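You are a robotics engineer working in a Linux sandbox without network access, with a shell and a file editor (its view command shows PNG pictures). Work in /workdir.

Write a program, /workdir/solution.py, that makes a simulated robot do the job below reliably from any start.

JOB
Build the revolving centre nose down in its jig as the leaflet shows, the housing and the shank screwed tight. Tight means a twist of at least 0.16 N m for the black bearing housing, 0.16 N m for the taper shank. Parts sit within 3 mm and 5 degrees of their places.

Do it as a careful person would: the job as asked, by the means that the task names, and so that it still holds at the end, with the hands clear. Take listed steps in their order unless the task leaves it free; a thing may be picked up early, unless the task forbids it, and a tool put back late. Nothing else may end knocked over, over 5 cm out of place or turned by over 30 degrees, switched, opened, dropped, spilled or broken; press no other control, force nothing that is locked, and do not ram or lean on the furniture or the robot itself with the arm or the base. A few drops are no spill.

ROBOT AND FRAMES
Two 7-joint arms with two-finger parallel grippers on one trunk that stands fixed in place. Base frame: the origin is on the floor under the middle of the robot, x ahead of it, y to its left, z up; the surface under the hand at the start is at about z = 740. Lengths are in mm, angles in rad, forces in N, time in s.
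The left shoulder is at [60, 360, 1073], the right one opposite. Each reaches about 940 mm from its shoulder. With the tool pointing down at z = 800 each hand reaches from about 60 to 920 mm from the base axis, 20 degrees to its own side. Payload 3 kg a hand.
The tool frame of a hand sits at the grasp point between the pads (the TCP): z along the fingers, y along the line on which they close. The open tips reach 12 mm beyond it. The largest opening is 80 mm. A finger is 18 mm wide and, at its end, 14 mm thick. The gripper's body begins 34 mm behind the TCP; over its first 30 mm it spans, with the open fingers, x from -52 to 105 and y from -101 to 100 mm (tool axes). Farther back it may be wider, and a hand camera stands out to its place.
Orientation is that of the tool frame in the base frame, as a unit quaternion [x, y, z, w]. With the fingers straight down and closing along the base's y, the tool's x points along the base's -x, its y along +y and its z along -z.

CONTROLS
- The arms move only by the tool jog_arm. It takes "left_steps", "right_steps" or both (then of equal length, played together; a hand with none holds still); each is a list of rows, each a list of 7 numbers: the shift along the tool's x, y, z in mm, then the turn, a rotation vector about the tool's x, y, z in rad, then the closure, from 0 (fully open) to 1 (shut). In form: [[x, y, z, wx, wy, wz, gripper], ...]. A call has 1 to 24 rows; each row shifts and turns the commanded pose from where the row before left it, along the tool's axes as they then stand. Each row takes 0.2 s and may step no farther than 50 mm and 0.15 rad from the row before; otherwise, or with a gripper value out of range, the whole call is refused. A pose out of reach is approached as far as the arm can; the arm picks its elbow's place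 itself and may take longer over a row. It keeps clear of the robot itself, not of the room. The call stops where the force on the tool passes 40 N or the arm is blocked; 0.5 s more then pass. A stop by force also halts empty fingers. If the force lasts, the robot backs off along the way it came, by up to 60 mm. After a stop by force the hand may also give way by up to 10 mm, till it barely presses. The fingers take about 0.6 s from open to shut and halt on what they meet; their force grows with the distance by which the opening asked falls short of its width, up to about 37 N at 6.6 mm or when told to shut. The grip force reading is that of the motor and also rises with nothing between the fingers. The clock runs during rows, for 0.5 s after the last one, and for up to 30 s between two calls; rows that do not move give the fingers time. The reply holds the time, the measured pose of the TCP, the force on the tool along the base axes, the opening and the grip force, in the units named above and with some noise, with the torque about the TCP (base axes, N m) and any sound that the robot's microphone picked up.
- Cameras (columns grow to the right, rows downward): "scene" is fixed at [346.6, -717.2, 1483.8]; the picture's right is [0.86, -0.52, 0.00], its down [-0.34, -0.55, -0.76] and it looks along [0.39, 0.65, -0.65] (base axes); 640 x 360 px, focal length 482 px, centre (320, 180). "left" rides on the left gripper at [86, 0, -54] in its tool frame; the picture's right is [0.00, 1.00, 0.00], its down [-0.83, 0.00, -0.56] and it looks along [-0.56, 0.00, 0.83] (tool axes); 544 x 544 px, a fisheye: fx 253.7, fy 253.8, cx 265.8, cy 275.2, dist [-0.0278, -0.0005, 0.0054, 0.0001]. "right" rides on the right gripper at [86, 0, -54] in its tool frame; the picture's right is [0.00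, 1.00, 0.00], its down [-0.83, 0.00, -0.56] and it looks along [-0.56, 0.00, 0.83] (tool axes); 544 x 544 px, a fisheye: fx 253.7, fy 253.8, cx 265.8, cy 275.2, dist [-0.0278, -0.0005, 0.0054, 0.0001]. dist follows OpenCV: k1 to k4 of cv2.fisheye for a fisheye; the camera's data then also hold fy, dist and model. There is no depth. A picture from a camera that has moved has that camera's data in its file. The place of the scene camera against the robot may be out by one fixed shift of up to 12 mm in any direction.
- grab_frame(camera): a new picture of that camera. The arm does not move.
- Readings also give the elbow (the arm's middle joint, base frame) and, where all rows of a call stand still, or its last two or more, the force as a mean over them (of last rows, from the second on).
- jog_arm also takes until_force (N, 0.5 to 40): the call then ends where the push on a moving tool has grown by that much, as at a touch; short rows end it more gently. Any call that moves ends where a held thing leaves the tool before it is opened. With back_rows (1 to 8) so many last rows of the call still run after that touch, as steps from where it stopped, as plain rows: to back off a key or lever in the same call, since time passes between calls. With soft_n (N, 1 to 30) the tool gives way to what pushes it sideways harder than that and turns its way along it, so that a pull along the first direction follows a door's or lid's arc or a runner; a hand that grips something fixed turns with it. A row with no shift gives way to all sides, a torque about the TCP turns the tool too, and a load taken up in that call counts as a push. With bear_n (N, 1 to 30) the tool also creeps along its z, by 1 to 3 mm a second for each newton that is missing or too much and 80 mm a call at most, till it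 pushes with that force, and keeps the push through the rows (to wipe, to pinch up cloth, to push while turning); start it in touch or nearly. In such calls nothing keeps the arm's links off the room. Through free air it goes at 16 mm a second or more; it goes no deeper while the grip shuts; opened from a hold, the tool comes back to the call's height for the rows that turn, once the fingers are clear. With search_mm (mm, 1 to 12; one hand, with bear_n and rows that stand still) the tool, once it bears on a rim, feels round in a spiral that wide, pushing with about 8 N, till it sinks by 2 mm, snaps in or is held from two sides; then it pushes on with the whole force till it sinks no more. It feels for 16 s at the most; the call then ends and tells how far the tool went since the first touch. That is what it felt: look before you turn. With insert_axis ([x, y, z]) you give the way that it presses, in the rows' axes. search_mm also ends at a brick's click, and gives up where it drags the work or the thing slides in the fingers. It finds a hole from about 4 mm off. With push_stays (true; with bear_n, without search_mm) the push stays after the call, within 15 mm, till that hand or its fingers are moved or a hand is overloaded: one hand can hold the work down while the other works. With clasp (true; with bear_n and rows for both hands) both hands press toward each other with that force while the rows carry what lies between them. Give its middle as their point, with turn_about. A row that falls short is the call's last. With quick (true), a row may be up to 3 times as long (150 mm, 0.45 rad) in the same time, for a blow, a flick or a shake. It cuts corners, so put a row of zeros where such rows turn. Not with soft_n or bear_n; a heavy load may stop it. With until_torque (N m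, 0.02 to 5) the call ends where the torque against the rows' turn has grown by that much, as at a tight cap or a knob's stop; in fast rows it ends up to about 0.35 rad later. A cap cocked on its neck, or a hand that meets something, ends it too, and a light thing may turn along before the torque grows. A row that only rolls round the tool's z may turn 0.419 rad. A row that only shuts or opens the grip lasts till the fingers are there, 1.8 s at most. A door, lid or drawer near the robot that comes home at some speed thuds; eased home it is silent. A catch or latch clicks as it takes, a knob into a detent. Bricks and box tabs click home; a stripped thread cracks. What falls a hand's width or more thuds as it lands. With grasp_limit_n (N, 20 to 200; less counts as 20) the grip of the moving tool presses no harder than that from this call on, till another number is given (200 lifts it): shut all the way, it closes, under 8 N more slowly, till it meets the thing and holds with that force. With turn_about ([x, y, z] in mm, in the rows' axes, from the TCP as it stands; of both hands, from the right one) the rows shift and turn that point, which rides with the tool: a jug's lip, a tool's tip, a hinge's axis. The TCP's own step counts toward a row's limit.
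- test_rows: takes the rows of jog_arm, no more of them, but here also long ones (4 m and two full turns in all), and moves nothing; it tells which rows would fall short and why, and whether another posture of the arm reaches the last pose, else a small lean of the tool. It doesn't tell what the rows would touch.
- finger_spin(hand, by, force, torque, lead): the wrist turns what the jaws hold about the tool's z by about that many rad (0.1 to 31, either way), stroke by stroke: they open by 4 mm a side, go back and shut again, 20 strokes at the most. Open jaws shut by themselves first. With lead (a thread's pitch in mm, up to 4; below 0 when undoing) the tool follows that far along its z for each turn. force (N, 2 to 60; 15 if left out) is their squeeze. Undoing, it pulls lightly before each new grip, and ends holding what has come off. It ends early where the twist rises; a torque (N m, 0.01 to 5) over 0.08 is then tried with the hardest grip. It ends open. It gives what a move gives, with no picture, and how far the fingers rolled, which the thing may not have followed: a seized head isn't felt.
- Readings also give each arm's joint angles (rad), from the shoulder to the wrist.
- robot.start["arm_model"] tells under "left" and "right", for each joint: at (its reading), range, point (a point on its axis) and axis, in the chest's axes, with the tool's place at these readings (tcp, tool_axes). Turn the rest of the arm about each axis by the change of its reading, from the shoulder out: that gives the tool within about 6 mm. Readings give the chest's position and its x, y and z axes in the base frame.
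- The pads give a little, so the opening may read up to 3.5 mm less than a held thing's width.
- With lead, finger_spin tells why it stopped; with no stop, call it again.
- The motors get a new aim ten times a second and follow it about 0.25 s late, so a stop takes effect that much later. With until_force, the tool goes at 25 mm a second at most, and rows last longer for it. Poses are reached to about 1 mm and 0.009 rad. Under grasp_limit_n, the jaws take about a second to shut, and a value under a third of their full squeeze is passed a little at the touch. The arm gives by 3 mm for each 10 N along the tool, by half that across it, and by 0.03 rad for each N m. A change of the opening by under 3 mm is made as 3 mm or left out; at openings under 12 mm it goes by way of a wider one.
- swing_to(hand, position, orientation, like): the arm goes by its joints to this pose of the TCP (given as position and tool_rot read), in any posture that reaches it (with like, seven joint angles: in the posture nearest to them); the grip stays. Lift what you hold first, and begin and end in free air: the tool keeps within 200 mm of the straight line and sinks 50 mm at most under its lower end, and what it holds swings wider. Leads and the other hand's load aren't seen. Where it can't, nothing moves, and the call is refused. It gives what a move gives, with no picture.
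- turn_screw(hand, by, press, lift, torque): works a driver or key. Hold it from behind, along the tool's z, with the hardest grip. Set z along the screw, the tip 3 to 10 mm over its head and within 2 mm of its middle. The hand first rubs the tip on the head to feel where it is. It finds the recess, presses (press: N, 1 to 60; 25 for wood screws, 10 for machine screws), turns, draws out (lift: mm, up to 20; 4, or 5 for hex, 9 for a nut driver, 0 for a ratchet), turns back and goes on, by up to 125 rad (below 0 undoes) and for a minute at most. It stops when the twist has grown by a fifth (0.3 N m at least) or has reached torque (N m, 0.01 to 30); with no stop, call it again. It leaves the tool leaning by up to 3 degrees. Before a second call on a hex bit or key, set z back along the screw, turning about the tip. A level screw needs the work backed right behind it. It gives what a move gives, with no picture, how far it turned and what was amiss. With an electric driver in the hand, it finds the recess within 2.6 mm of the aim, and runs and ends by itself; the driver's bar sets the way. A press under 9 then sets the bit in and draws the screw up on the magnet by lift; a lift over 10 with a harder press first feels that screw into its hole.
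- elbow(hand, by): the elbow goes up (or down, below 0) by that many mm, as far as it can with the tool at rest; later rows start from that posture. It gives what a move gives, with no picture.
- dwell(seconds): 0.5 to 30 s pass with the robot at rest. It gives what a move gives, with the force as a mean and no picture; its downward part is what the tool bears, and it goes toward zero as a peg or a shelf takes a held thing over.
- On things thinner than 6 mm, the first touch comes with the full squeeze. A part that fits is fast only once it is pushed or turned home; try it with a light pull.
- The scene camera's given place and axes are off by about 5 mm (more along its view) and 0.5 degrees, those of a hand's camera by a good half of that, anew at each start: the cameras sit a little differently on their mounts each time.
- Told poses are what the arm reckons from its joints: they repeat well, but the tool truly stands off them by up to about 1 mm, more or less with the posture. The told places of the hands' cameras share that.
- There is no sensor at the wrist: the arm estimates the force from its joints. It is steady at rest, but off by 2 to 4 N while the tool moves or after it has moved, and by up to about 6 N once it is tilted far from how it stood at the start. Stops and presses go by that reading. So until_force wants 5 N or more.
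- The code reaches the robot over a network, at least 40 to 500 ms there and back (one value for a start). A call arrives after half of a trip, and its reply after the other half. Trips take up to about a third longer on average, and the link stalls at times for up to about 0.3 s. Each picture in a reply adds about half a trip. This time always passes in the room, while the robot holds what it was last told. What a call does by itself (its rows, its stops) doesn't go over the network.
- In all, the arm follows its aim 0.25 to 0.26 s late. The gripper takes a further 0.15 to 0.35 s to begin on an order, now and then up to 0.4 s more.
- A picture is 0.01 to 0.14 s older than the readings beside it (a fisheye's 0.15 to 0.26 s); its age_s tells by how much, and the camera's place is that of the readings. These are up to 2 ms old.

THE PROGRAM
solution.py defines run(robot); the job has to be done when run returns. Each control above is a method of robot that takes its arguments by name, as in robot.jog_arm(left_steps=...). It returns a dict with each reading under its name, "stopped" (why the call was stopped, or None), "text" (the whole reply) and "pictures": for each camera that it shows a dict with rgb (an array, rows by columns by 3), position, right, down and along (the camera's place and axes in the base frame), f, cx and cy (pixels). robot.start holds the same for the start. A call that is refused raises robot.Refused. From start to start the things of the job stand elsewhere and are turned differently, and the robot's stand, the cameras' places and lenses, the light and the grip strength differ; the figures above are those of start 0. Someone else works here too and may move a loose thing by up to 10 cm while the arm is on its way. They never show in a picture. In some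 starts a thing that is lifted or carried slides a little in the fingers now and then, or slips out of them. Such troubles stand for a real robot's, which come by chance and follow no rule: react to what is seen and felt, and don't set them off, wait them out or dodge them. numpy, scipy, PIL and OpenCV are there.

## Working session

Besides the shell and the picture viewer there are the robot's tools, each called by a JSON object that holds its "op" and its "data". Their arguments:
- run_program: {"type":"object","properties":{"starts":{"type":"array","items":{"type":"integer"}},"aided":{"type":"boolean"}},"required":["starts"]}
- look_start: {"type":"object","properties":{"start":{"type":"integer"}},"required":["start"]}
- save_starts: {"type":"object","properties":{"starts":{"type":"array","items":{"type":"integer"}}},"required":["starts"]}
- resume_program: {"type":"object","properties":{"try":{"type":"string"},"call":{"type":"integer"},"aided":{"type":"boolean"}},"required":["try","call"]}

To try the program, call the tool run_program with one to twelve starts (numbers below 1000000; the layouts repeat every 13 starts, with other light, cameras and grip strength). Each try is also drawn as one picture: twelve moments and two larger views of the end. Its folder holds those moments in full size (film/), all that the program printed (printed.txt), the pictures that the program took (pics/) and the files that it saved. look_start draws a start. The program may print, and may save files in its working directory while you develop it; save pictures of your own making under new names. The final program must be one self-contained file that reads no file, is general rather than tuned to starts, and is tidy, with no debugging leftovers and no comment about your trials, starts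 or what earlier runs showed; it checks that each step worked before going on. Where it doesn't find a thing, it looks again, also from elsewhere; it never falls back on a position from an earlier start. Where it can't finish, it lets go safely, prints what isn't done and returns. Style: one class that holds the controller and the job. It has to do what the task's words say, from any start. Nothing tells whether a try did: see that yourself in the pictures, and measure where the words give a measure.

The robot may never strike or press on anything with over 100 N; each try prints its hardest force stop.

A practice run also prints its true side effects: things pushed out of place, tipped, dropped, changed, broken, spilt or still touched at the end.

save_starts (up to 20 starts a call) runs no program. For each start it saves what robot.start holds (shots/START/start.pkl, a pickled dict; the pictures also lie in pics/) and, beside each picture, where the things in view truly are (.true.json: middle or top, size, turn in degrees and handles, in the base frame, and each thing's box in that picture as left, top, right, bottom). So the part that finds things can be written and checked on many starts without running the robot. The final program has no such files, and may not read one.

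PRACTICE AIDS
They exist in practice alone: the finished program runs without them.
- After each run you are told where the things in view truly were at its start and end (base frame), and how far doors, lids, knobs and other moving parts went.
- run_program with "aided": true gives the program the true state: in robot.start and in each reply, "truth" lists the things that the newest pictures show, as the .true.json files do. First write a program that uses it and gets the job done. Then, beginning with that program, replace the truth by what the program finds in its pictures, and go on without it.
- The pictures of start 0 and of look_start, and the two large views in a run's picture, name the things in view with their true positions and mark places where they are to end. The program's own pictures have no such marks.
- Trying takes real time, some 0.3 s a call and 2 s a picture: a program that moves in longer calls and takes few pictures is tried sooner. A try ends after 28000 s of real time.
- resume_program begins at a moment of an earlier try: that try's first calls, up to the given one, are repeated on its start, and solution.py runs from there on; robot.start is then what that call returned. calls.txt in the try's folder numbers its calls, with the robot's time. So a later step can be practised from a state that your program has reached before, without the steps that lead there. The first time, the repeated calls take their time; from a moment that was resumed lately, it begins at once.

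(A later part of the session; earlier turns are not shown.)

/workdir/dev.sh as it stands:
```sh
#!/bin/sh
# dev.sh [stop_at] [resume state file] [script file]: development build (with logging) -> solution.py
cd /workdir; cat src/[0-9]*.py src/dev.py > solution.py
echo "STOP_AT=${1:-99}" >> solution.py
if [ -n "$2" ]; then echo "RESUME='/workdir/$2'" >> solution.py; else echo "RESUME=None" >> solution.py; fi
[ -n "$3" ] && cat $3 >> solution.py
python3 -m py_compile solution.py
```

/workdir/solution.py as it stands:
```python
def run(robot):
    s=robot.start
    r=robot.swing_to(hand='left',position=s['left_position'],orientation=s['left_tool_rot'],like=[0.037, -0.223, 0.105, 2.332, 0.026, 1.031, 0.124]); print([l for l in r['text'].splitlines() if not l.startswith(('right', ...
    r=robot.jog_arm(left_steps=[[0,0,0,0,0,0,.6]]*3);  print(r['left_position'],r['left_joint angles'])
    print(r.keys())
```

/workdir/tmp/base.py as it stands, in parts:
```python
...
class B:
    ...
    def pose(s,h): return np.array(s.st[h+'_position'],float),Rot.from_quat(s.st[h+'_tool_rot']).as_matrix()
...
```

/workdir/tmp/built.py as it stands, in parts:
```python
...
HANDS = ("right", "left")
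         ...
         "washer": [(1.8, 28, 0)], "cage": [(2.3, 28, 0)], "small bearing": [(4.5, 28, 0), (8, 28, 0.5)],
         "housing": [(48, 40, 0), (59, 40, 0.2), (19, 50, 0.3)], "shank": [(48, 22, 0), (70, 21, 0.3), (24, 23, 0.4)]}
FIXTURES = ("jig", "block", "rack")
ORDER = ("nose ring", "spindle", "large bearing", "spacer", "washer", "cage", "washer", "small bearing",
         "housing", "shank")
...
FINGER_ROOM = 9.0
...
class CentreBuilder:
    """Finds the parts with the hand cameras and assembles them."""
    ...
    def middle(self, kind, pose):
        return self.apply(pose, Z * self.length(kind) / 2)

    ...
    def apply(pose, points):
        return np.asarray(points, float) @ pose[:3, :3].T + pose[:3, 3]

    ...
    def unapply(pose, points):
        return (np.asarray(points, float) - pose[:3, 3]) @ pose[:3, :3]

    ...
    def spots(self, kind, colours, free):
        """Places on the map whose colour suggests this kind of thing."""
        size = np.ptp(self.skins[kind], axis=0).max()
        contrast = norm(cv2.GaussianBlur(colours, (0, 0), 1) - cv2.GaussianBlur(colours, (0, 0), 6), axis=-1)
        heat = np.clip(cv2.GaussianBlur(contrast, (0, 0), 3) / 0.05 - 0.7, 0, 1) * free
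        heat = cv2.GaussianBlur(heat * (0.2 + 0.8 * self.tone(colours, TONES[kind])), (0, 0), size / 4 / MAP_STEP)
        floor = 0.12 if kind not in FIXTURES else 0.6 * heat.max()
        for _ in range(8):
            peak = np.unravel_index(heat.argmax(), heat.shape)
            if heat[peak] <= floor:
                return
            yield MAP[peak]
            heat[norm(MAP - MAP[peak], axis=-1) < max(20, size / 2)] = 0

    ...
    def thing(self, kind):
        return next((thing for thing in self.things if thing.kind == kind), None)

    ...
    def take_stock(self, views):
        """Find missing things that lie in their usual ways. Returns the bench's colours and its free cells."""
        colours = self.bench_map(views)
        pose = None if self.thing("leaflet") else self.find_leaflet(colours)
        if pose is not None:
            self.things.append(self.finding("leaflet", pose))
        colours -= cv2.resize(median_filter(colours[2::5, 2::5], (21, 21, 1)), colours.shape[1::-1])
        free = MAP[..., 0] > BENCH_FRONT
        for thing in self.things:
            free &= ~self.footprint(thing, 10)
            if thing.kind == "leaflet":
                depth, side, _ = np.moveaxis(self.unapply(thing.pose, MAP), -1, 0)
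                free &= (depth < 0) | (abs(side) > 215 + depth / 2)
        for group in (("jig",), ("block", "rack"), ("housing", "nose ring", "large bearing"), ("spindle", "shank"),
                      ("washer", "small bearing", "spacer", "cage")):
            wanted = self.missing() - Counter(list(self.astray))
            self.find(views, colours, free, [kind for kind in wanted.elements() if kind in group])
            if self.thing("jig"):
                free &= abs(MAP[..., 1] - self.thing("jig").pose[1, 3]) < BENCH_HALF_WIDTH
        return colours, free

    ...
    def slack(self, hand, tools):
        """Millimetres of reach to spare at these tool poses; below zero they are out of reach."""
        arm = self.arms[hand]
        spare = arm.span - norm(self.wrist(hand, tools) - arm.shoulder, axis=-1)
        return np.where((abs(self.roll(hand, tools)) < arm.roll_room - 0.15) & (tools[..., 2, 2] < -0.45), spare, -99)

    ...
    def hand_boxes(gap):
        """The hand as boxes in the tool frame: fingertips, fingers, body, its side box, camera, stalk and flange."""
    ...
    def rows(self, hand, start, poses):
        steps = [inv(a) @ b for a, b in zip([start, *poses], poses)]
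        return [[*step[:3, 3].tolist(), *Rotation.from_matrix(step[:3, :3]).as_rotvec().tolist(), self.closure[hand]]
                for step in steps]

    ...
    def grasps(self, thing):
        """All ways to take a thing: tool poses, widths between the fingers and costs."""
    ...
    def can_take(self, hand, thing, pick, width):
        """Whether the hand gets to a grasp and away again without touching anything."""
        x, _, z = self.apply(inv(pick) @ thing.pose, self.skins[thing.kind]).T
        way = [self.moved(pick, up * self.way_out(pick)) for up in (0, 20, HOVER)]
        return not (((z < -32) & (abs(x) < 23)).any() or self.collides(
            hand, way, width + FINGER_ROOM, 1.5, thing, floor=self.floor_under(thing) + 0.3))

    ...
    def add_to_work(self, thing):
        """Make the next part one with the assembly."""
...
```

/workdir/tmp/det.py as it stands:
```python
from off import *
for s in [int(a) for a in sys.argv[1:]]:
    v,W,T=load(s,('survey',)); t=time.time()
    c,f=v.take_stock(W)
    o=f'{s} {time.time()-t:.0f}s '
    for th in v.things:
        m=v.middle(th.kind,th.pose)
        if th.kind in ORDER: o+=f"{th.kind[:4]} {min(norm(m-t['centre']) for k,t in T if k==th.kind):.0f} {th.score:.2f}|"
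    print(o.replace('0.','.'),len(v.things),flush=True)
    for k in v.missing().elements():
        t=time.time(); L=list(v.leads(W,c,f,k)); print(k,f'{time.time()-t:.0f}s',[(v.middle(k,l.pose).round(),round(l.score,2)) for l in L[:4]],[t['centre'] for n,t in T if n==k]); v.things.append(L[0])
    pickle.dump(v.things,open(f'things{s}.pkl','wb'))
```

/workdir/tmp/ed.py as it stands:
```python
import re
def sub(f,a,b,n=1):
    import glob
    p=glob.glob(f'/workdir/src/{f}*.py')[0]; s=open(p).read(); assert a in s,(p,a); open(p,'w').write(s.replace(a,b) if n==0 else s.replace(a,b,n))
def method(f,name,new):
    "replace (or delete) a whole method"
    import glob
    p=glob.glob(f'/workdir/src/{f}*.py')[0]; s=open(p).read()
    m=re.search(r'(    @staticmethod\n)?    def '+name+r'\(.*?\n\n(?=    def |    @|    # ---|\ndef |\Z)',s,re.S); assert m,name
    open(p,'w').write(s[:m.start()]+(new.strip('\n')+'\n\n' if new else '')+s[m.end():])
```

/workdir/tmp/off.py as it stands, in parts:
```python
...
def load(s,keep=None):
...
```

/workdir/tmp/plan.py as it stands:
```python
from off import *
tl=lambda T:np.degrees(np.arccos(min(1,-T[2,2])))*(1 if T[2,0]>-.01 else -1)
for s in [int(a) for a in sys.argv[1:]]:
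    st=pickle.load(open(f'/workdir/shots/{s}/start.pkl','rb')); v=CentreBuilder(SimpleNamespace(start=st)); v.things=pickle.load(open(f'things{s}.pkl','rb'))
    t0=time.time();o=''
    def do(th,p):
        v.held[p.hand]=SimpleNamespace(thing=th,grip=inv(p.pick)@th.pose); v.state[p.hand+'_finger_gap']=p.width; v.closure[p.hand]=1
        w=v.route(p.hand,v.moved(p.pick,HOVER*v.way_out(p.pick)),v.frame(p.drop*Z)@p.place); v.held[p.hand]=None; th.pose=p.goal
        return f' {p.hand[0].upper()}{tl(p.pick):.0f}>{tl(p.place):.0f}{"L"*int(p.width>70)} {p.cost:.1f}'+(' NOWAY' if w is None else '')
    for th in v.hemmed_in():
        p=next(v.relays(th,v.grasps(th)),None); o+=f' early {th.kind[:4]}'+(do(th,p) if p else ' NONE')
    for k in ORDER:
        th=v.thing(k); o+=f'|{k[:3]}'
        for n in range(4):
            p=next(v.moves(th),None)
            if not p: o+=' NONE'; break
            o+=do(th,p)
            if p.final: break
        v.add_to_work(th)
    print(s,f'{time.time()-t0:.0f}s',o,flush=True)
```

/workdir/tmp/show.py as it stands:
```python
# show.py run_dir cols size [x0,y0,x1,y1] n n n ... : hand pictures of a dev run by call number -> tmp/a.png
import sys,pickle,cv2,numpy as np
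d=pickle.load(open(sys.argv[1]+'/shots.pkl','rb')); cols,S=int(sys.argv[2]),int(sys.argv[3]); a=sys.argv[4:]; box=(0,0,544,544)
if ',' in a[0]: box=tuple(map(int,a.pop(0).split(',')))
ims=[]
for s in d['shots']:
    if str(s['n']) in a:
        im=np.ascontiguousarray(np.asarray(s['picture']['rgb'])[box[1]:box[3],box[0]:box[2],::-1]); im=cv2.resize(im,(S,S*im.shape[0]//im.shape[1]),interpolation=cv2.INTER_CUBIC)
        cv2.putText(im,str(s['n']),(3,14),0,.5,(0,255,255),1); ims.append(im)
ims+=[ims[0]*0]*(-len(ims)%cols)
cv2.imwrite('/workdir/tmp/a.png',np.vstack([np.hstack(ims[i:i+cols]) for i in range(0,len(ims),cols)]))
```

View /workdir/tmp/a.png

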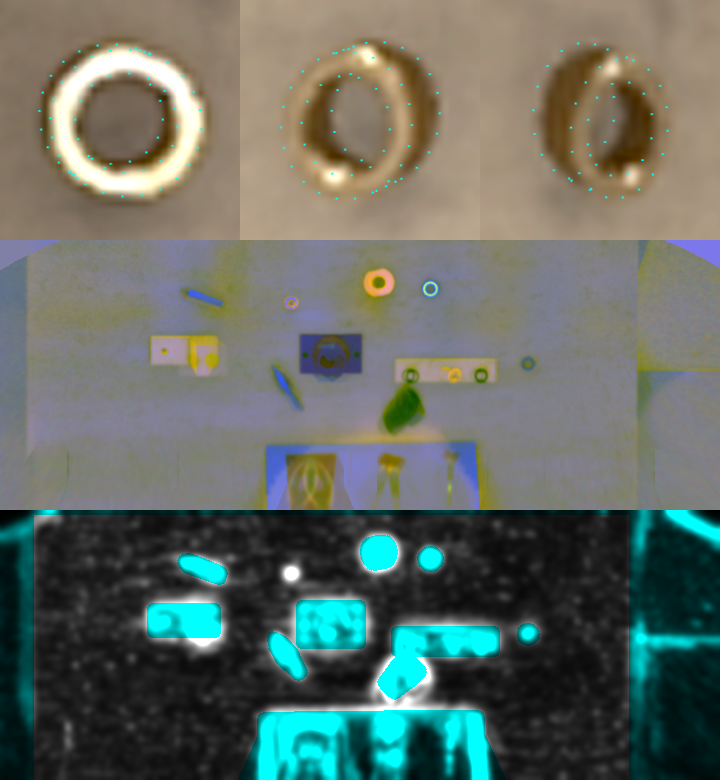

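```bash
cd /workdir/tmp && export OMP_NUM_THREADS=1 && python3 - <<'E'
from ed import *
sub('30','''        for _ in range(8):
            peak''','''        for _ in range(24 if size < 40 else 10):
            peak''')
sub('30','free &= (depth < 0) |','free &= (depth < -15) |')
E
python3 det.py 5; cat > why.py <<'E'
from off import *
for a in sys.argv[1:]:
    s,k,d=a.split(':'); k=k.replace('_',' ')
    st=pickle.load(open(f'/workdir/shots/{s}/start.pkl','rb')); v=CentreBuilder(SimpleNamespace(start=st)); v.things=pickle.load(open(f'things{s}.pkl','rb'))
    while v.done<int(d): v.add_to_work(v.thing(ORDER[v.done]))
    th=v.thing(k); print(a,v.middle(k,th.pose).round(),th.pose[:3,2]); rows=[]; G=v.grasps(th)
    for g,w in zip(G.tools,G.widths):
        for h in HANDS:
            if v.slack(h,g)>2:
                B=v.hand_boxes(w+FINGER_ROOM); worst=[]
                for t in v.things:
                    if t is th: continue
                    P=v.unapply(g,v.apply(t.pose,v.skins[t.kind])); d=np.maximum(B[:,None,0]-P,P-B[:,None,1]).max(-1).min(1); worst.append((round(d.min()),t.kind,int(d.argmin())))
                d=(B[4:]*g[2,:3]).min(1).sum(1)+g[2,3]-740; worst.append((round(d.min()),'bench',int(d.argmin())+4))
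                rows.append((sorted(worst)[:2],h,int(w),round(float(v.slack(h,g))),g[:3,2].round(1).tolist(),g[:3,1].round(1).tolist(),v.can_take(h,th,g,w)))
    print('  ',len(rows),*sorted(rows,reverse=True)[:6],sep='\n   ')
E
python3 why.py 5:housing:0 5:housing:8; (python3 plan.py 1 2 3 4 5 6 > o1.txt 2>&1 & python3 plan.py 7 8 9 10 11 12 > o2.txt 2>&1; wait); cat o1.txt o2.txt
```

```text
5 14s larg 2 .89|nose 1 .80|hous 2 .72|shan 1 .50|spin 2 .31|wash 2 .86|wash 2 .81|spac 2 .79|smal 3 .64|cage 2 .56| 14
5:housing:0 [871. -19. 764.] [ 0.71 -0.69 -0.12]
  
   97
   ([(2, 'jig', 6), (12, 'washer', 0)], 'right', 71, 3, [0.3, 0.4, -0.8], [-0.7, 0.7, 0.1], False)
   ([(0, 'rack', 6), (1, 'cage', 6)], 'left', 50, 9, [0.5, -0.2, -0.8], [0.7, 0.7, 0.3], False)
   ([(0, 'rack', 1), (12, 'washer', 4)], 'right', 50, 4, [0.5, 0.0, -0.9], [0.7, 0.6, 0.4], False)
   ([(0, 'rack', 1), (10, 'washer', 4)], 'right', 50, 5, [0.5, -0.0, -0.8], [0.7, 0.6, 0.4], False)
   ([(0, 'rack', 1), (9, 'jig', 4)], 'right', 50, 8, [0.4, 0.2, -0.9], [0.7, 0.6, 0.5], False)
   ([(0, 'rack', 1), (8, 'washer', 4)], 'right', 50, 5, [0.6, -0.1, -0.8], [0.7, 0.6, 0.4], False)
5:housing:8 [871. -19. 764.] [ 0.71 -0.69 -0.12]
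  
   97
   ([(1, 'work', 6), (2, 'jig', 6)], 'right', 71, 3, [0.3, 0.4, -0.8], [-0.7, 0.7, 0.1], False)
   ([(0, 'rack', 6), (7, 'bench', 6)], 'left', 50, 9, [0.5, -0.2, -0.8], [0.7, 0.7, 0.3], False)
   ([(0, 'rack', 1), (17, 'bench', 6)], 'left', 50, 3, [0.5, -0.2, -0.8], [0.7, 0.7, 0.3], False)
   ([(0, 'rack', 1), (15, 'bench', 4)], 'right', 50, 4, [0.5, 0.0, -0.9], [0.7, 0.6, 0.4], False)
   ([(0, 'rack', 1), (15, 'bench', 4)], 'left', 50, 6, [0.5, -0.1, -0.8], [0.7, 0.6, 0.3], False)
   ([(0, 'rack', 1), (13, 'bench', 4)], 'right', 50, 5, [0.5, -0.0, -0.8], [0.7, 0.6, 0.4], False)
1 11s  early hous R-21>7L 3.0|nos R0>0 0.2|spi R45>-40 3.5|lar R0>0 0.2|spa R0>0 0.6|was L20>20 1.6|cag L20>20 1.7|was L20>20 1.7|sma L30>30 2.7|hou R52>-45 3.7 R0>0 0.1|sha R46>-45 3.5 R0>0 0.5
2 4s |nos L-10>-10 1.3|spi L-1>-1 0.3 L39>-45 3.0|lar L0>0 0.8|spa L0>0 0.8|was L0>0 0.9|cag L1>30 1.2|was L0>0 0.8|sma L15>15 1.3|hou R52>-45 3.7 R0>0 0.4|sha R12>2 1.6 R46>-45 3.6 R0>0 0.8
3 7s |nos R0>0 0.4|spi R37>-50 3.9|lar R0>0 0.4|spa L0>0 0.7|was L0>0 0.8|cag L1>30 1.1|was L0>0 0.7|sma R0>0 0.4|hou R7>7L 2.5 R52>-45 3.7 R0>0 0.4|sha R1>1 0.9 R46>-45 3.5 R0>0 0.8
4 8s |nos R0>0 0.6 R0>0 0.2|spi R44>-40 2.8|lar R0>0 0.4|spa R10>10 1.2|was L20>20 1.7|cag L20>20 1.7|was L20>20 1.7|sma R25>25 2.0|hou R52>-45 3.6 R0>0 0.1|sha R-1>-1 0.1 R46>-45 3.5 R0>0 0.5
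5 23s  early hous NONE|nos R0>0 0.1|spi R-8>-2 1.3 R44>-40 3.0|lar R0>0 0.1|spa R0>0 0.1|was L30>30 2.3|cag L5>30 2.0|was R15>15 1.3|sma L30>30 2.3|hou NONE|sha R8>2 1.0 R46>-45 3.6 R0>0 0.5
6 7s |nos R0>0 0.2|spi R35>-50 3.3|lar R15>15 1.3|spa R20>20 2.3|was L30>30 2.4|cag L8>35 2.5|was R15>15 1.4|sma R0>0 0.1|hou R52>-45 3.6 R0>0 0.1|sha R-1>-1 0.2 R46>-45 3.5 R0>0 0.5
7 6s |nos R0>0 0.8|spi R-24>60 4.1|lar R30>30 2.2|spa L25>25 1.9 R0>0 0.1|was L30>30 2.4|cag L30>30 2.5|was R15>15 1.3|sma R0>0 0.1|hou R52>-45 3.5 R0>0 0.1|sha R41>-50 3.7 R0>0 0.4
8 6s |nos R0>0 0.4|spi R44>-40 2.9|lar L0>0 0.7|spa L0>0 0.7|was L0>0 0.8|cag L1>30 1.2|was L0>0 0.7|sma L25>25 2.1|hou R-8>-8 1.5 R52>-45 3.7 R0>0 0.4|sha R-1>-1 0.1 R46>-45 3.5 R0>0 0.8
9 7s  early larg R15>15 2.1|nos R0>0 0.5|spi R39>-45 3.0|lar R0>0 0.4|spa L0>0 0.6|was L0>0 0.8|cag L-14>15 1.1|was L0>0 0.7|sma R0>0 0.3|hou R2>2 0.4 L52>-45 3.6 R0>0 0.4|sha R41>-50 3.3 R0>0 0.8
10 7s |nos R0>0 0.3|spi R-24>-21 2.7 R44>-40 3.0|lar R0>0 0.1|spa L20>20 1.6|was L20>20 1.6|cag L20>20 1.7|was L20>20 1.7|sma R0>0 0.5|hou L52>-45 3.7 R0>0 0.1|sha R-14>-14 1.4 R46>-45 3.5 R0>0 0.5
11 5s |nos R0>0 0.1|spi R39>-45 3.0|lar L20>20 1.7|spa R0>0 0.2|was L20>20 1.7|cag L20>20 1.8|was L20>20 1.7|sma L30>30 2.5|hou R20>2 1.8 R52>-45 3.7 R0>0 0.1|sha R46>-45 3.4 R0>0 0.5
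12 7s |nos R0>0 0.2|spi R39>-45 2.9|lar R0>0 0.1|spa R20>20 1.7|was R30>30 2.4|cag R20>20 1.7|was R10>10 1.1|sma R-5>-5 1.1|hou R-33>-7L 3.5 R52>-45 3.7 R0>0 0.1|sha R1>1 0.3 R46>-45 3.5 R0>0 0.4
```

```bash
cd /workdir/tmp && export OMP_NUM_THREADS=1 && cat >> why.py <<'E'
    import collections
    by=collections.defaultdict(list)
    for r in rows: by[r[1],r[2]].append(r)
    for k,R in by.items(): print(k,len(R),'best',max(R),'\n      slack',max(R,key=lambda r:r[3]))
E
python3 why.py 5:housing:8 | tail -n +10; python3 - <<'E'
from off import *
st=pickle.load(open(f'/workdir/shots/5/start.pkl','rb')); v=CentreBuilder(SimpleNamespace(start=st)); v.things=pickle.load(open(f'things5.pkl','rb'))
th=v.thing('housing'); G=v.grasps(th)
for h in HANDS:
  for w in (40,50,71):
    T=G.tools[G.widths==w]; s=v.slack(h,T); i=s.argmax(); print(h,w,len(T),s[i],T[i][:3,2],T[i][:3,1],T[i][:3,3])
print(v.thing('rack').pose, v.thing('leaflet').pose)
E
```

```text
('left', 50) 75 best ([(0, 'rack', 6), (7, 'bench', 6)], 'left', 50, 9, [0.5, -0.2, -0.8], [0.7, 0.7, 0.3], False) 
      slack ([(-9, 'rack', 6), (-6, 'bench', 6)], 'left', 50, 18, [0.7, -0.3, -0.7], [0.7, 0.6, 0.4], False)
('right', 50) 14 best ([(0, 'rack', 1), (15, 'bench', 4)], 'right', 50, 4, [0.5, 0.0, -0.9], [0.7, 0.6, 0.4], False) 
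      slack ([(0, 'rack', 1), (9, 'jig', 4)], 'right', 50, 8, [0.4, 0.2, -0.9], [0.7, 0.6, 0.5], False)
('right', 71) 8 best ([(1, 'work', 6), (2, 'jig', 6)], 'right', 71, 3, [0.3, 0.4, -0.8], [-0.7, 0.7, 0.1], False) 
      slack ([(-41, 'work', 8), (-35, 'bench', 6)], 'right', 71, 30, [0.6, 0.7, -0.5], [-0.7, 0.7, 0.1], False)
right 40 1144 -4.689594175685102 [ 0.53 -0.03 -0.84] [0.67 0.62 0.4 ] [876.63 -29.41 770.3 ]
right 50 664 7.757067137065064 [ 0.43  0.21 -0.88] [0.66 0.59 0.47] [856.27 -10.06 773.17]
right 71 62 30.298488950832848 [ 0.56  0.66 -0.5 ] [-0.71  0.69  0.12] [859.02 -33.38 774.47]
left 40 1144 -9.720878846144842 [ 0.67 -0.38 -0.63] [0.69 0.64 0.34] [876.82 -27.81 768.63]
left 50 664 17.736351170587 [ 0.68 -0.3  -0.67] [0.67 0.62 0.4 ] [855.73  -8.37 772.9 ]
left 71 62 -79.18913466217282 [ 0.53  0.64 -0.56] [ 0.71 -0.69 -0.12] [859.68 -32.92 775.74]
[[  1.    -0.     0.   802.96]
 [  0.     1.     0.    70.18]
 [  0.     0.     1.   740.  ]
 [  0.     0.     0.     1.  ]] [[  0.91  -0.01   0.41 956.  ]
 [  0.01   1.     0.   -79.  ]
 [ -0.41   0.     0.91 740.  ]
 [  0.     0.     0.     1.  ]]
```

```bash
cd /workdir/tmp && export OMP_NUM_THREADS=1 && python3 - <<'E'
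from ed import *
sub('00','''         "housing": [(48, 40, 0), (59, 40, 0.2), (19, 50, 0.3)], "shank": [(48, 22, 0), (70, 21, 0.3), (24, 23, 0.4)]}''','''         "housing": [(48, 40, 0), (59, 40, 0.2), (25, 50, 0.3), (17, 50, 0.4), (9, 50, 0.9)],
         "shank": [(48, 22, 0), (70, 21, 0.3), (24, 23, 0.4)]}''')
E
python3 why.py 5:housing:8 | head -9; python3 plan.py 5 1 3 12
```

```text
5:housing:8 [871. -19. 764.] [ 0.71 -0.69 -0.12]
  
   298
   ([(6, 'rack', 1), (21, 'bench', 6)], 'left', 50, 3, [0.3, -0.3, -0.9], [0.7, 0.7, 0.0], True)
   ([(4, 'rack', 1), (15, 'bench', 4)], 'right', 50, 2, [0.5, 0.0, -0.9], [0.7, 0.6, 0.4], True)
   ([(4, 'rack', 1), (13, 'bench', 4)], 'right', 50, 3, [0.5, -0.0, -0.8], [0.7, 0.6, 0.4], True)
   ([(4, 'rack', 1), (11, 'bench', 4)], 'right', 50, 4, [0.6, -0.1, -0.8], [0.7, 0.6, 0.4], True)
   ([(4, 'rack', 1), (11, 'bench', 4)], 'left', 50, 3, [0.6, -0.1, -0.8], [0.7, 0.6, 0.4], True)
   ([(4, 'rack', 0), (15, 'bench', 4)], 'right', 50, 2, [0.5, 0.0, -0.9], [-0.7, -0.6, -0.4], True)
5 7s |nos R0>0 0.1|spi R-8>-2 1.3 R44>-40 3.0|lar R0>0 0.1|spa R0>0 0.1|was L30>30 2.3|cag L5>30 2.0|was R15>15 1.3|sma L30>30 2.3|hou L-28>-28 3.4 L52>-45 3.5 R0>0 0.1|sha R8>2 1.0 R46>-45 3.6 R0>0 0.5
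1 7s |nos R0>0 0.2|spi R45>-40 3.5|lar R0>0 0.2|spa R0>0 0.6|was L20>20 1.6|cag L20>20 1.7|was L20>20 1.7|sma L30>30 2.7|hou R17>-8L 3.6 L52>-45 3.5 R0>0 0.1|sha R46>-45 3.5 R0>0 0.5
3 7s |nos R0>0 0.4|spi R37>-50 3.9|lar R0>0 0.4|spa L0>0 0.7|was L0>0 0.8|cag L1>30 1.1|was L0>0 0.7|sma R0>0 0.4|hou R2>2 1.2 R52>-45 3.7 R0>0 0.4|sha R1>1 0.9 R46>-45 3.5 R0>0 0.8
12 8s |nos R0>0 0.2|spi R39>-45 2.9|lar R0>0 0.1|spa R20>20 1.7|was R30>30 2.4|cag R20>20 1.7|was R10>10 1.1|sma R-5>-5 1.1|hou R-33>-7L 3.5 R52>-45 3.7 R0>0 0.1|sha R1>1 0.3 R46>-45 3.5 R0>0 0.4
```

```bash
cd /workdir && ./dev.sh
```

```text
(no output)
```

{"op": "run_program", "data": {"starts": [2,3,5,12], "aided": true}}

```text
start 2: the program ran to its end; ended at 978 s after 327 calls; force stops 0; side effects: none; picture: runs/016_start2/film.png
truly, at the start (base frame, mm): bronze nose ring middle [848.0, 385.0, 751.0], turned -170.0 degrees; pointed spindle middle [644.0, -8.0, 756.0], turned 74.0 degrees; large ball bearing middle [717.0, 394.0, 745.0], turned 30.0 degrees; bronze spacer middle [747.0, 119.0, 745.0], turned -85.0 degrees; black thrust washer middle [805.0, 290.0, 762.0], turned -90.0 degrees; ball cage middle [800.0, 199.0, 756.0], turned -84.0 degrees; black thrust washer middle [805.0, 150.0, 762.0], turned -90.0 degrees; small ball bearing middle [864.0, 241.0, 744.0], turned 98.0 degrees; black bearing housing middle [645.0, -138.0, 764.0], turned -108.0 degrees; taper shank middle [856.0, -126.0, 751.0], turned 111.0 degrees
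truly, at the end (base frame, mm): bronze nose ring middle [770.0, -11.0, 787.0], turned 89.0 degrees; pointed spindle middle [770.0, -11.0, 799.0], turned 46.0 degrees; large ball bearing middle [770.0, -11.0, 807.0], turned -11.0 degrees; bronze spacer middle [770.0, -10.0, 818.0], turned -104.0 degrees; black thrust washer middle [770.0, -11.0, 834.0], turned -115.0 degrees; ball cage middle [770.0, -10.0, 829.0], turned 23.0 degrees; black thrust washer middle [770.0, -10.0, 825.0], turned -109.0 degrees; small ball bearing middle [770.0, -11.0, 840.0], turned 79.0 degrees; black bearing housing middle [770.0, -11.0, 826.0], turned -135.0 degrees; taper shank middle [770.0, -11.0, 894.0], turned -135.0 degrees
the centre is built; the housing and the shank are tight
done 10 calls 327 real 1343s

start 3: the program ran to its end; ended at 574 s after 237 calls; force stops 0; side effects: none; picture: runs/016_start3/film.png
truly, at the start (base frame, mm): bronze nose ring middle [643.0, -187.0, 751.0], turned 134.0 degrees; pointed spindle middle [810.0, -163.0, 756.0], turned -70.0 degrees; large ball bearing middle [668.0, -71.0, 745.0], turned -63.0 degrees; bronze spacer middle [692.0, 199.0, 745.0], turned 166.0 degrees; black thrust washer middle [805.0, 290.0, 762.0], turned -90.0 degrees; ball cage middle [805.0, 220.0, 762.0], turned -90.0 degrees; black thrust washer middle [805.0, 150.0, 762.0], turned -90.0 degrees; small ball bearing middle [629.0, 52.0, 744.0], turned 15.0 degrees; black bearing housing middle [700.0, -281.0, 764.0], turned 78.0 degrees; taper shank middle [851.0, -319.0, 751.0], turned 13.0 degrees
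truly, at the end (base frame, mm): bronze nose ring middle [770.0, -10.0, 787.0], turned 91.0 degrees; pointed spindle middle [770.0, -10.0, 799.0], turned 115.0 degrees; large ball bearing middle [771.0, -10.0, 807.0], turned -41.0 degrees; bronze spacer middle [770.0, -10.0, 818.0], turned 174.0 degrees; black thrust washer middle [770.0, -10.0, 834.0], turned -99.0 degrees; ball cage middle [770.0, -10.0, 829.0], turned -85.0 degrees; black thrust washer middle [770.0, -10.0, 825.0], turned -85.0 degrees; small ball bearing middle [771.0, -10.0, 840.0], turned 7.0 degrees; black bearing housing middle [624.0, -303.0, 764.0], turned -131.0 degrees; taper shank middle [851.0, -319.0, 751.0], turned 13.0 degrees
[196 d8] the right hand was stopped on its way: stopped in row 14 (right hand): the arm was blocked; the commanded pose
[199 d8] the right hand was stopped on its way: stopped in row 2 (right hand): the arm was blocked (forearm on somethin
[202 d8] the right hand was stopped on its way: stopped in row 2 (right hand): the arm was blocked (forearm on somethin
[205 d8] the right hand was stopped on its way: stopped in row 2 (right hand): the arm was blocked (forearm on somethin
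[208 d8] the right hand was stopped on its way: stopped in row 2 (right hand): the arm was blocked (forearm on somethin
[211 d8] the right hand was stopped on its way: stopped in row 2 (right hand): the arm was blocked (forearm on somethin
[214 d8] the right hand was stopped on its way: stopped in row 2 (right hand): the arm was blocked (forearm on somethin
[217 d8] the right hand was stopped on its way: stopped in row 1 (right hand): the arm was blocked (forearm on somethin
[220 d8] the right hand was stopped on its way: stopped in row 2 (right hand): the arm was blocked (forearm on somethin
[223 d8] the right hand was stopped on its way: stopped in row 1 (right hand): the arm was blocked (forearm on somethin
[226 d8] the right hand was stopped on its way: stopped in row 1 (right hand): the arm was blocked (forearm on somethin
[229 d8] the right hand was stopped on its way: stopped in row 1 (right hand): the arm was blocked (forearm on somethin
[232 d8] the right hand was stopped on its way: stopped in row 1 (right hand): the arm was blocked (forearm on somethin
not fitted: housing, shank
done 8 calls 237 real 705s

start 5: the program ran to its end; ended at 900 s after 327 calls; force stops 1, the hardest at 40 N; side effects: none; picture: runs/016_start5/film.png
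truly, at the start (base frame, mm): bronze nose ring middle [625.0, -64.0, 751.0], turned 101.0 degrees; pointed spindle middle [829.0, -251.0, 756.0], turned 127.0 degrees; large ball bearing middle [639.0, 39.0, 745.0], turned 12.0 degrees; bronze spacer middle [666.0, -240.0, 745.0], turned -23.0 degrees; black thrust washer middle [805.0, 140.0, 762.0], turned -90.0 degrees; ball cage middle [809.0, 89.0, 757.0], turned -93.0 degrees; black thrust washer middle [805.0, 0.0, 762.0], turned -90.0 degrees; small ball bearing middle [790.0, 235.0, 744.0], turned -151.0 degrees; black bearing housing middle [873.0, -19.0, 764.0], turned -43.0 degrees; taper shank middle [656.0, -417.0, 751.0], turned 70.0 degrees
truly, at the end (base frame, mm): bronze nose ring middle [770.0, -160.0, 787.0], turned 89.0 degrees; black bearing housing middle [770.0, -160.0, 826.0], turned 117.0 degrees; taper shank middle [770.0, -160.0, 894.0], turned -134.0 degrees
the centre is built; the housing and the shank are tight
done 10 calls 327 real 1275s

start 12: the program ran to its end; ended at 921 s after 306 calls; force stops 0; side effects: none; picture: runs/016_start12/film.png
truly, at the start (base frame, mm): bronze nose ring middle [635.0, 145.0, 751.0], turned 71.0 degrees; pointed spindle middle [635.0, -337.0, 756.0], turned 120.0 degrees; large ball bearing middle [710.0, -70.0, 745.0], turned 113.0 degrees; bronze spacer middle [748.0, 127.0, 745.0], turned -136.0 degrees; black thrust washer middle [805.0, 90.0, 762.0], turned -90.0 degrees; ball cage middle [805.0, 20.0, 762.0], turned -90.0 degrees; black thrust washer middle [805.0, -50.0, 762.0], turned -90.0 degrees; small ball bearing middle [828.0, -130.0, 744.0], turned -100.0 degrees; black bearing housing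 middle [936.0, -214.0, 764.0], turned 122.0 degrees; taper shank middle [802.0, -344.0, 751.0], turned 16.0 degrees
truly, at the end (base frame, mm): bronze nose ring middle [770.0, -211.0, 787.0], turned 88.0 degrees; pointed spindle middle [770.0, -211.0, 799.0], turned 105.0 degrees; large ball bearing middle [770.0, -211.0, 807.0], turned 98.0 degrees; bronze spacer middle [770.0, -211.0, 818.0], turned 139.0 degrees; black thrust washer middle [770.0, -211.0, 825.0], turned -165.0 degrees; ball cage middle [770.0, -211.0, 829.0], turned -154.0 degrees; black thrust washer middle [770.0, -211.0, 834.0], turned -144.0 degrees; small ball bearing middle [770.0, -211.0, 840.0], turned -93.0 degrees; black bearing housing middle [770.0, -211.0, 826.0], turned -114.0 degrees; taper shank middle [770.0, -211.0, 894.0], turned -119.0 degrees; leaflet middle [1107.0, -251.0, 873.0], turned -87.0 degrees
[305 d9] no clear way for the right hand
[305 d9] no clear way for the right hand
[305 d9] no clear way for the right hand
[305 d9] no clear way for the right hand
[305 d9] no clear way for the right hand
[305 d9] no clear way for the right hand
[305 d9] no clear way for the right hand
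[305 d9] no clear way for the right hand
[305 d9] no clear way for the right hand
[305 d9] no clear way for the right hand
[305 d9] no clear way for the right hand
[305 d9] no clear way for the right hand
[305 d9] no clear way for the right hand
not fitted: shank
done 9 calls 306 real 1442s
```

```bash
cd /workdir; awk '/## state.*done=8/{f=1} f' runs/016_start3/log.txt | head -48 | cut -c1-250; echo; awk '/## state.*done=9/{f=1} f' runs/016_start12/log.txt | grep -A22 "finger_spin" | head -40 | cut -c1-200
```

```text
## state180 done=8
 > inspect
    181 R 15  t476 [655.3, -248.7, 815.9] 2d F [2.9, 1.3, 1.5] gap 58.7 0.1   
    182 look right
    183 R 7  t479 [694.7, -307.1, 814.4] 2d F [1.6, -1.1, 0.0] gap 58.7 0.0   
    184 look right
  fit#27 housing [ 700.37 -279.71  763.8 ] d [0.26 1.41 0.  ] tilt 83.2 score 0.72 true [700.0, -281.0, 764.0] tilt 97 yaw 78.0
  fit#28 housing [ 700.4  -279.68  763.73] d [ 0.03  0.04 -0.07] tilt 83.2 score 0.72 true [700.0, -281.0, 764.0] tilt 97 yaw 78.0
  plan 1.8s right 2>2 w50 cost 1.2 final False
 > pick
    186 R 5  t484 [695.1, -304.5, 815.9] 2d F [2.1, -0.8, 0.4] gap 58.7 0.0   
    187 R 10 {'until_force': 8} t486 [694.7, -305.3, 769.4] 2d F [1.2, -0.8, -0.6] gap 58.7 0.0   
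    188 R 2  t488 [695.0, -305.3, 769.8] 2d F [1.0, -0.7, 0.3] gap 49.7 29.8   
    189 R 4  t490 [694.8, -305.5, 813.9] 2d F [1.3, -1.4, -6.2] gap 49.8 30.5   
 > put
    190 R 23  t496 [648.4, -296.9, 798.0] 2d F [1.0, -0.4, -4.7] gap 49.8 29.9   
 > lower
 > aim
    191 look right
  <expect [ 622.01 -300.2   792.01]
  fit#29 housing [ 622.01 -300.19  791.1 ] d [ 0.    0.01 -0.92] tilt 82.4 score 0.46 true [624.0, -300.0, 787.0] tilt 109 yaw -170.0
  fit#30 housing [ 622.51 -300.09  787.17] d [ -1.31   0.01 -15.67] tilt 72.3 score 0.61 true [624.0, -300.0, 787.0] tilt 109 yaw -170.0
  !! grip changed [ 0.33 -0.01  4.86] [-0.   10.76  0.  ]
    192 R 2  t497 [648.9, -297.0, 791.0] 9d F [1.6, -0.7, -4.8] gap 49.8 30.1   
    193 R 6 {'until_force': 7} t499 [649.5, -297.0, 770.3] 9d F [1.3, -0.8, -2.7] gap 49.8 30.2 STOP row 6: TOUCH  
 > let_go
    194 R 2  t501 [649.1, -297.1, 770.4] 9d F [1.9, 0.6, 0.4] gap 58.8 0.0   
    195 R 4  t503 [648.8, -297.1, 815.1] 9d F [1.5, 0.2, -0.9] gap 58.8 0.2   
 < put False
## state195 done=8
 > inspect
    196 R 14  t510 [534.9, -303.9, 808.5] 52d F [3.1, -2.6, -1.2] gap 48.8 0.0 STOP row 14: the arm was blocked  the right forearm leant on something, up to 75 N / hardest press of base, trunk or arm so far: 69 N
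  !! trouble the right hand was stopped on its way: stopped in row 14 (right hand): the arm was blocked; the commanded pose
 > recover
 > let_go
    197 R 2  t512 [534.7, -304.2, 807.9] 52d F [3.3, -2.0, -1.0] gap 52.8 0.0   the right forearm leant on something, up to 43 N / hardest press of base, trunk or arm so far: 69 N
    198 R 4  t513 [534.7, -304.3, 807.6] 52d F [4.0, -2.1, -0.4] gap 52.8 0.1 STOP row 1: the arm was blocked (forearm on something outside)  the right forearm leant on something, up to 44 N / hardest press of base, trunk or arm so far: 69 N
## state198 done=8
 > inspect
    199 R 5  t514 [534.4, -304.2, 807.4] 52d F [4.2, -1.4, 0.4] gap 48.8 0.1 STOP row 2: the arm was blocked (forearm on something outside)  the right forearm leant on something, up to 46 N / hardest press of base, trunk or arm so far: 69 N
  !! trouble the right hand was stopped on its way: stopped in row 2 (right hand): the arm was blocked (forearm on somethin
 > recover
 > let_go
    200 R 2  t516 [534.3, -304.4, 807.1] 52d F [3.7, -0.4, 0.2] gap 52.8 0.0   the right forearm leant on something, up to 42 N / hardest press of base, trunk or arm so far: 69 N
    201 R 3  t517 [534.2, -304.5, 806.9] 52d F [3.8, -0.4, 0.3] gap 52.8 0.0 STOP row 1: the arm was blocked (forearm on something outside)  the right forearm leant on something, up to 44 N / hardest press of base, trunk or arm so far: 69 N
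## state201 done=8
 > inspect
    202 R 5  t518 [534.0, -304.4, 806.8] 52d F [4.1, -1.5, 1.0] gap 48.8 0.1 STOP row 2: the arm was blocked (forearm on something outside)  the right forearm leant on something, up to 46 N / hardest press of base, trunk or arm so far: 69 N

    286 R finger_spin {'by': 31, 'force': 20, 'torque': 0.45, 'lead': 1.5} t755 [769.4, -210.5, 926.1] 1d F [3.1, 1.4, 2.9] gap 32.6 0.1   fingers rolled: 18.151 / strokes: 7
    287 R 2  t757 [769.6, -210.5, 926.1] 1d F [4.0, 1.8, 2.8] gap 20.5 40.0   
    288 R 11 {'until_torque': 0.24} t760 [769.7, -210.4, 926.1] 0d F [3.8, 1.0, 2.0] gap 20.2 39.8  Tz 0.11 
    289 R 2  t762 [769.7, -210.5, 926.1] 0d F [3.9, 0.6, 2.0] gap 32.3 0.1   
    290 R finger_spin {'by': 31, 'force': 20, 'torque': 0.45, 'lead': 1.5} t822 [769.7, -210.4, 925.7] 1d F [2.3, 2.5, 2.2] gap 33.2 0.0 STOP it turns too hard, or the strokes slip, at about 0.38 N m 
    291 R 2  t823 [769.7, -210.4, 925.7] 1d F [2.1, 2.5, 2.3] gap 20.2 40.0   
    292 R 10 {'until_torque': 0.24} t825 [769.7, -210.3, 925.7] 1d F [3.9, 2.1, 2.5] gap 20.2 39.8 STOP row 3: the torque grew by the amount asked Tz 0.02 
    293 R 2  t826 [769.7, -210.3, 925.7] 1d F [3.6, 2.1, 2.5] gap 33.2 0.0   
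    294 R 2  t828 [769.7, -210.3, 925.7] 1d F [3.7, 2.0, 2.5] gap 20.2 40.2   
    295 R 11 {'until_torque': 0.24} t832 [769.6, -210.4, 925.7] 0d F [2.9, 1.9, 1.6] gap 20.2 40.3  Tz 0.11 
    296 R 2  t833 [769.6, -210.4, 925.8] 0d F [3.0, 1.9, 1.7] gap 33.2 0.2   
    297 R finger_spin {'by': 31, 'force': 20, 'torque': 0.45, 'lead': 1.5} t904 [769.9, -210.7, 927.5] 1d F [2.3, 1.5, 1.2] gap 32.3 0.0   fingers rolled: 17.977 / strokes: 7
    298 R 2  t905 [769.9, -210.6, 927.5] 1d F [2.4, 1.6, 1.2] gap 20.2 39.7   
    299 R 11 {'until_torque': 0.24} t909 [770.0, -210.4, 927.6] 0d F [2.5, 0.4, 2.7] gap 20.0 40.5 STOP row 11: the torque grew by the amount asked Tz 0.05 
    300 R 2  t910 [769.9, -210.4, 927.5] 0d F [2.6, 0.1, 2.6] gap 31.9 0.0   
    301 R 2  t912 [769.9, -210.4, 927.5] 0d F [2.6, 0.1, 2.6] gap 20.0 39.6   
    302 R 10 {'until_torque': 0.24} t913 [770.0, -210.4, 927.6] 0d F [3.7, 0.7, 2.4] gap 20.0 40.1 STOP row 3: the torque grew by the amount asked Tz 0.02 
    303 R 2  t914 [770.0, -210.4, 927.5] 0d F [3.8, 0.6, 2.4] gap 31.9 0.0   
 < screw True
 > let_go
    304 R 2  t916 [770.0, -210.4, 927.5] 0d F [3.8, 0.6, 2.3] gap 36.1 0.1   
    305 R 3  t917 [770.3, -211.0, 972.1] 0d F [2.7, 1.8, 3.2] gap 36.1 0.1   
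 < put True
 > check_seat
 > press
  !! trouble no clear way for the right hand
 > recover
## state305 done=9
 > inspect
  !! trouble no clear way for the right hand
 > recover
## state305 done=9
 > inspect
  !! trouble no clear way for the right hand
```

View /workdir/runs/016_start3/film.png

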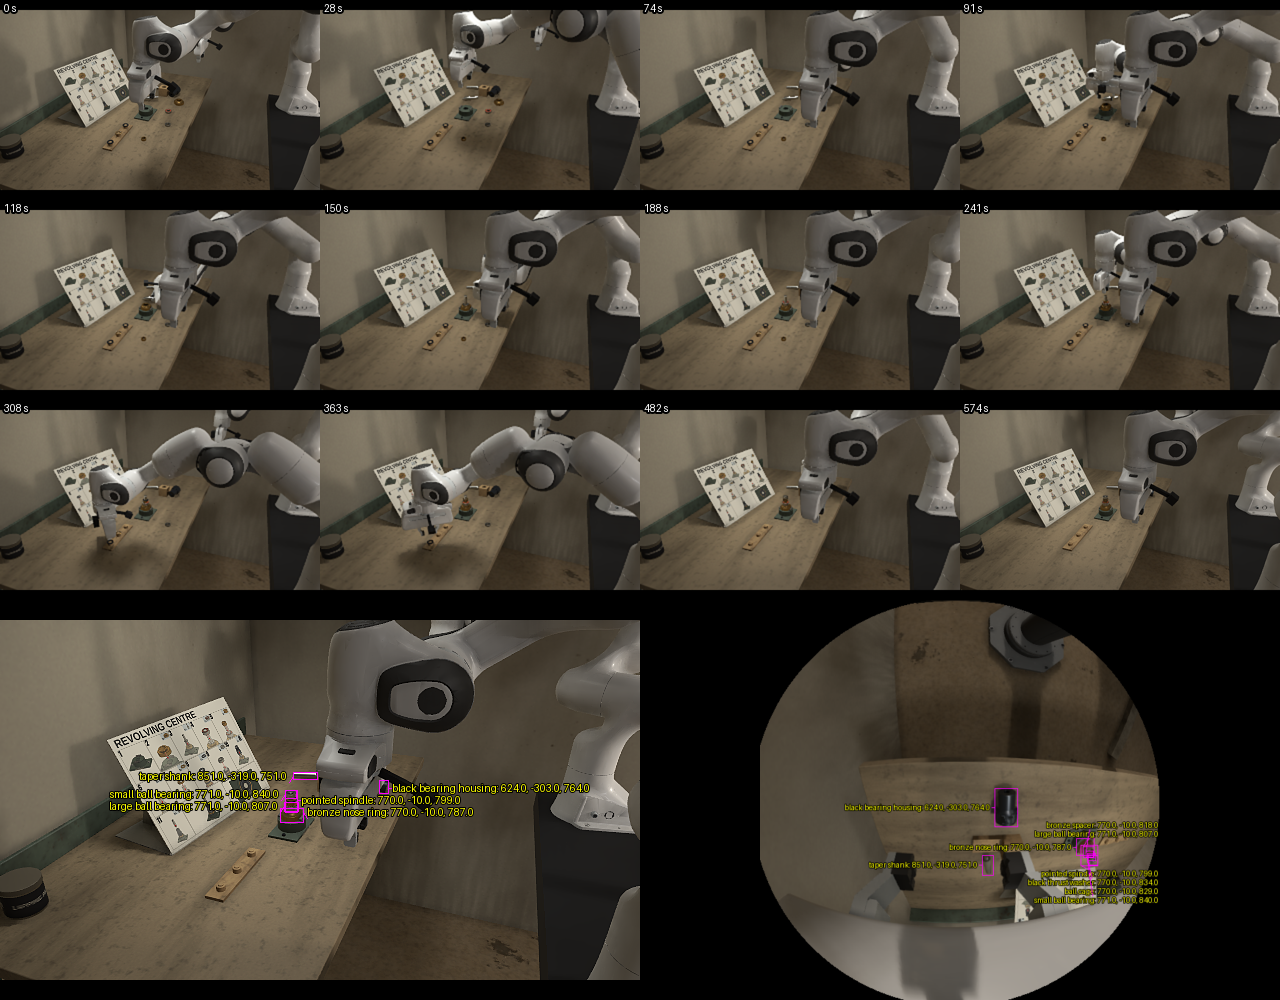

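```bash
cd /workdir && python3 - <<'E'
import pickle,glob,re
from types import SimpleNamespace
for r in ('016_start3',):
  for n in (180,195,198,201,232):
    s=pickle.load(open(f'runs/{r}/state{n}.pkl','rb'))['state']; print(n,s['right_position'],s['right_tool_rot'],s['right_joint angles'],s['right_elbow'])
print(s['arm_model']['right'])
for r in sorted(glob.glob('runs/01[36]*')):
  L=[]
  for f in glob.glob(r+'/state*.pkl'):
    s=pickle.load(open(f,'rb'))['state']
    for h in('left','right'): L.append((s[h+'_elbow'][2],h,s[h+'_position'],s[h+'_joint angles']))
  print(r,min(L))
E
sed -n 194,200p runs/016_start3/calls.txt | cut -c1-200; tail -8 runs/016_start3/log.txt | cut -c1-200; python3 tmp/show.py runs/016_start3 2 544 4 182
```

```text
180 [769.1, -10.4, 881.6] [-0.001, 1.0, 0.0, -0.001] [0.415, 1.061, 0.086, 0.894, -0.08, 1.19, 0.485] [346.1, -226.1, 1155.2]
195 [648.8, -297.1, 815.1] [0.996, 0.052, -0.077, 0.008] [-0.482, 0.702, 0.628, 1.899, -0.534, 0.885, -2.796] [307.9, -435.0, 1271.0]
198 [534.7, -304.3, 807.6] [0.899, 0.042, 0.434, -0.027] [-1.522, 1.33, 1.136, 2.592, -2.859, 0.84, -1.55] [150.0, -671.0, 1114.8]
201 [534.2, -304.5, 806.9] [0.899, 0.043, 0.434, -0.027] [-1.52, 1.33, 1.133, 2.592, -2.862, 0.841, -1.548] [150.0, -671.0, 1114.8]
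194 501.1 s jog_arm
195 502.7 s jog_arm
196 509.9 s jog_arm
197 511.8 s jog_arm
198 512.8 s jog_arm
199 514.1 s jog_arm
200 515.7 s jog_arm
  !! trouble the right hand was stopped on its way: stopped in row 1 (right hand): the arm was blocked (forearm on somethin
 > recover
 > let_go
    233 R 2  t561 [529.9, -305.3, 801.7] 51d F [3.2, -2.0, 0.5] gap 52.8 0.1   the right forearm leant on something, up to 37 N / hardest press of base, trunk or arm so far: 69 N
    234 R 3  t563 [530.9, -293.3, 802.2] 51d F [2.1, -1.9, 1.0] gap 52.8 0.1 STOP row 2: the arm was blocked (forearm on something outside)  the right forearm leant on something, up to 43 N / hardest 
    235 R 24  t569 [496.0, -375.6, 1030.2] 16d F [0.7, 0.5, -0.5] gap 52.8 0.1   hardest press of base, trunk or arm so far: 69 N
    236 R 11  t572 [479.2, -413.6, 1030.0] 0d F [1.5, 0.1, -2.0] gap 52.8 0.1   hardest press of base, trunk or arm so far: 69 N
    237 L 5  t574 [480.8, 414.3, 1030.3] 0d F [-0.2, 0.0, -0.6] gap 37.2 0.1   hardest press of base, trunk or arm so far: 69 NTraceback (most recent call last):
  File "<stdin>", line 5, in <module>
FileNotFoundError: [Errno 2] No such file or directory: 'runs/016_start3/state232.pkl'
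```

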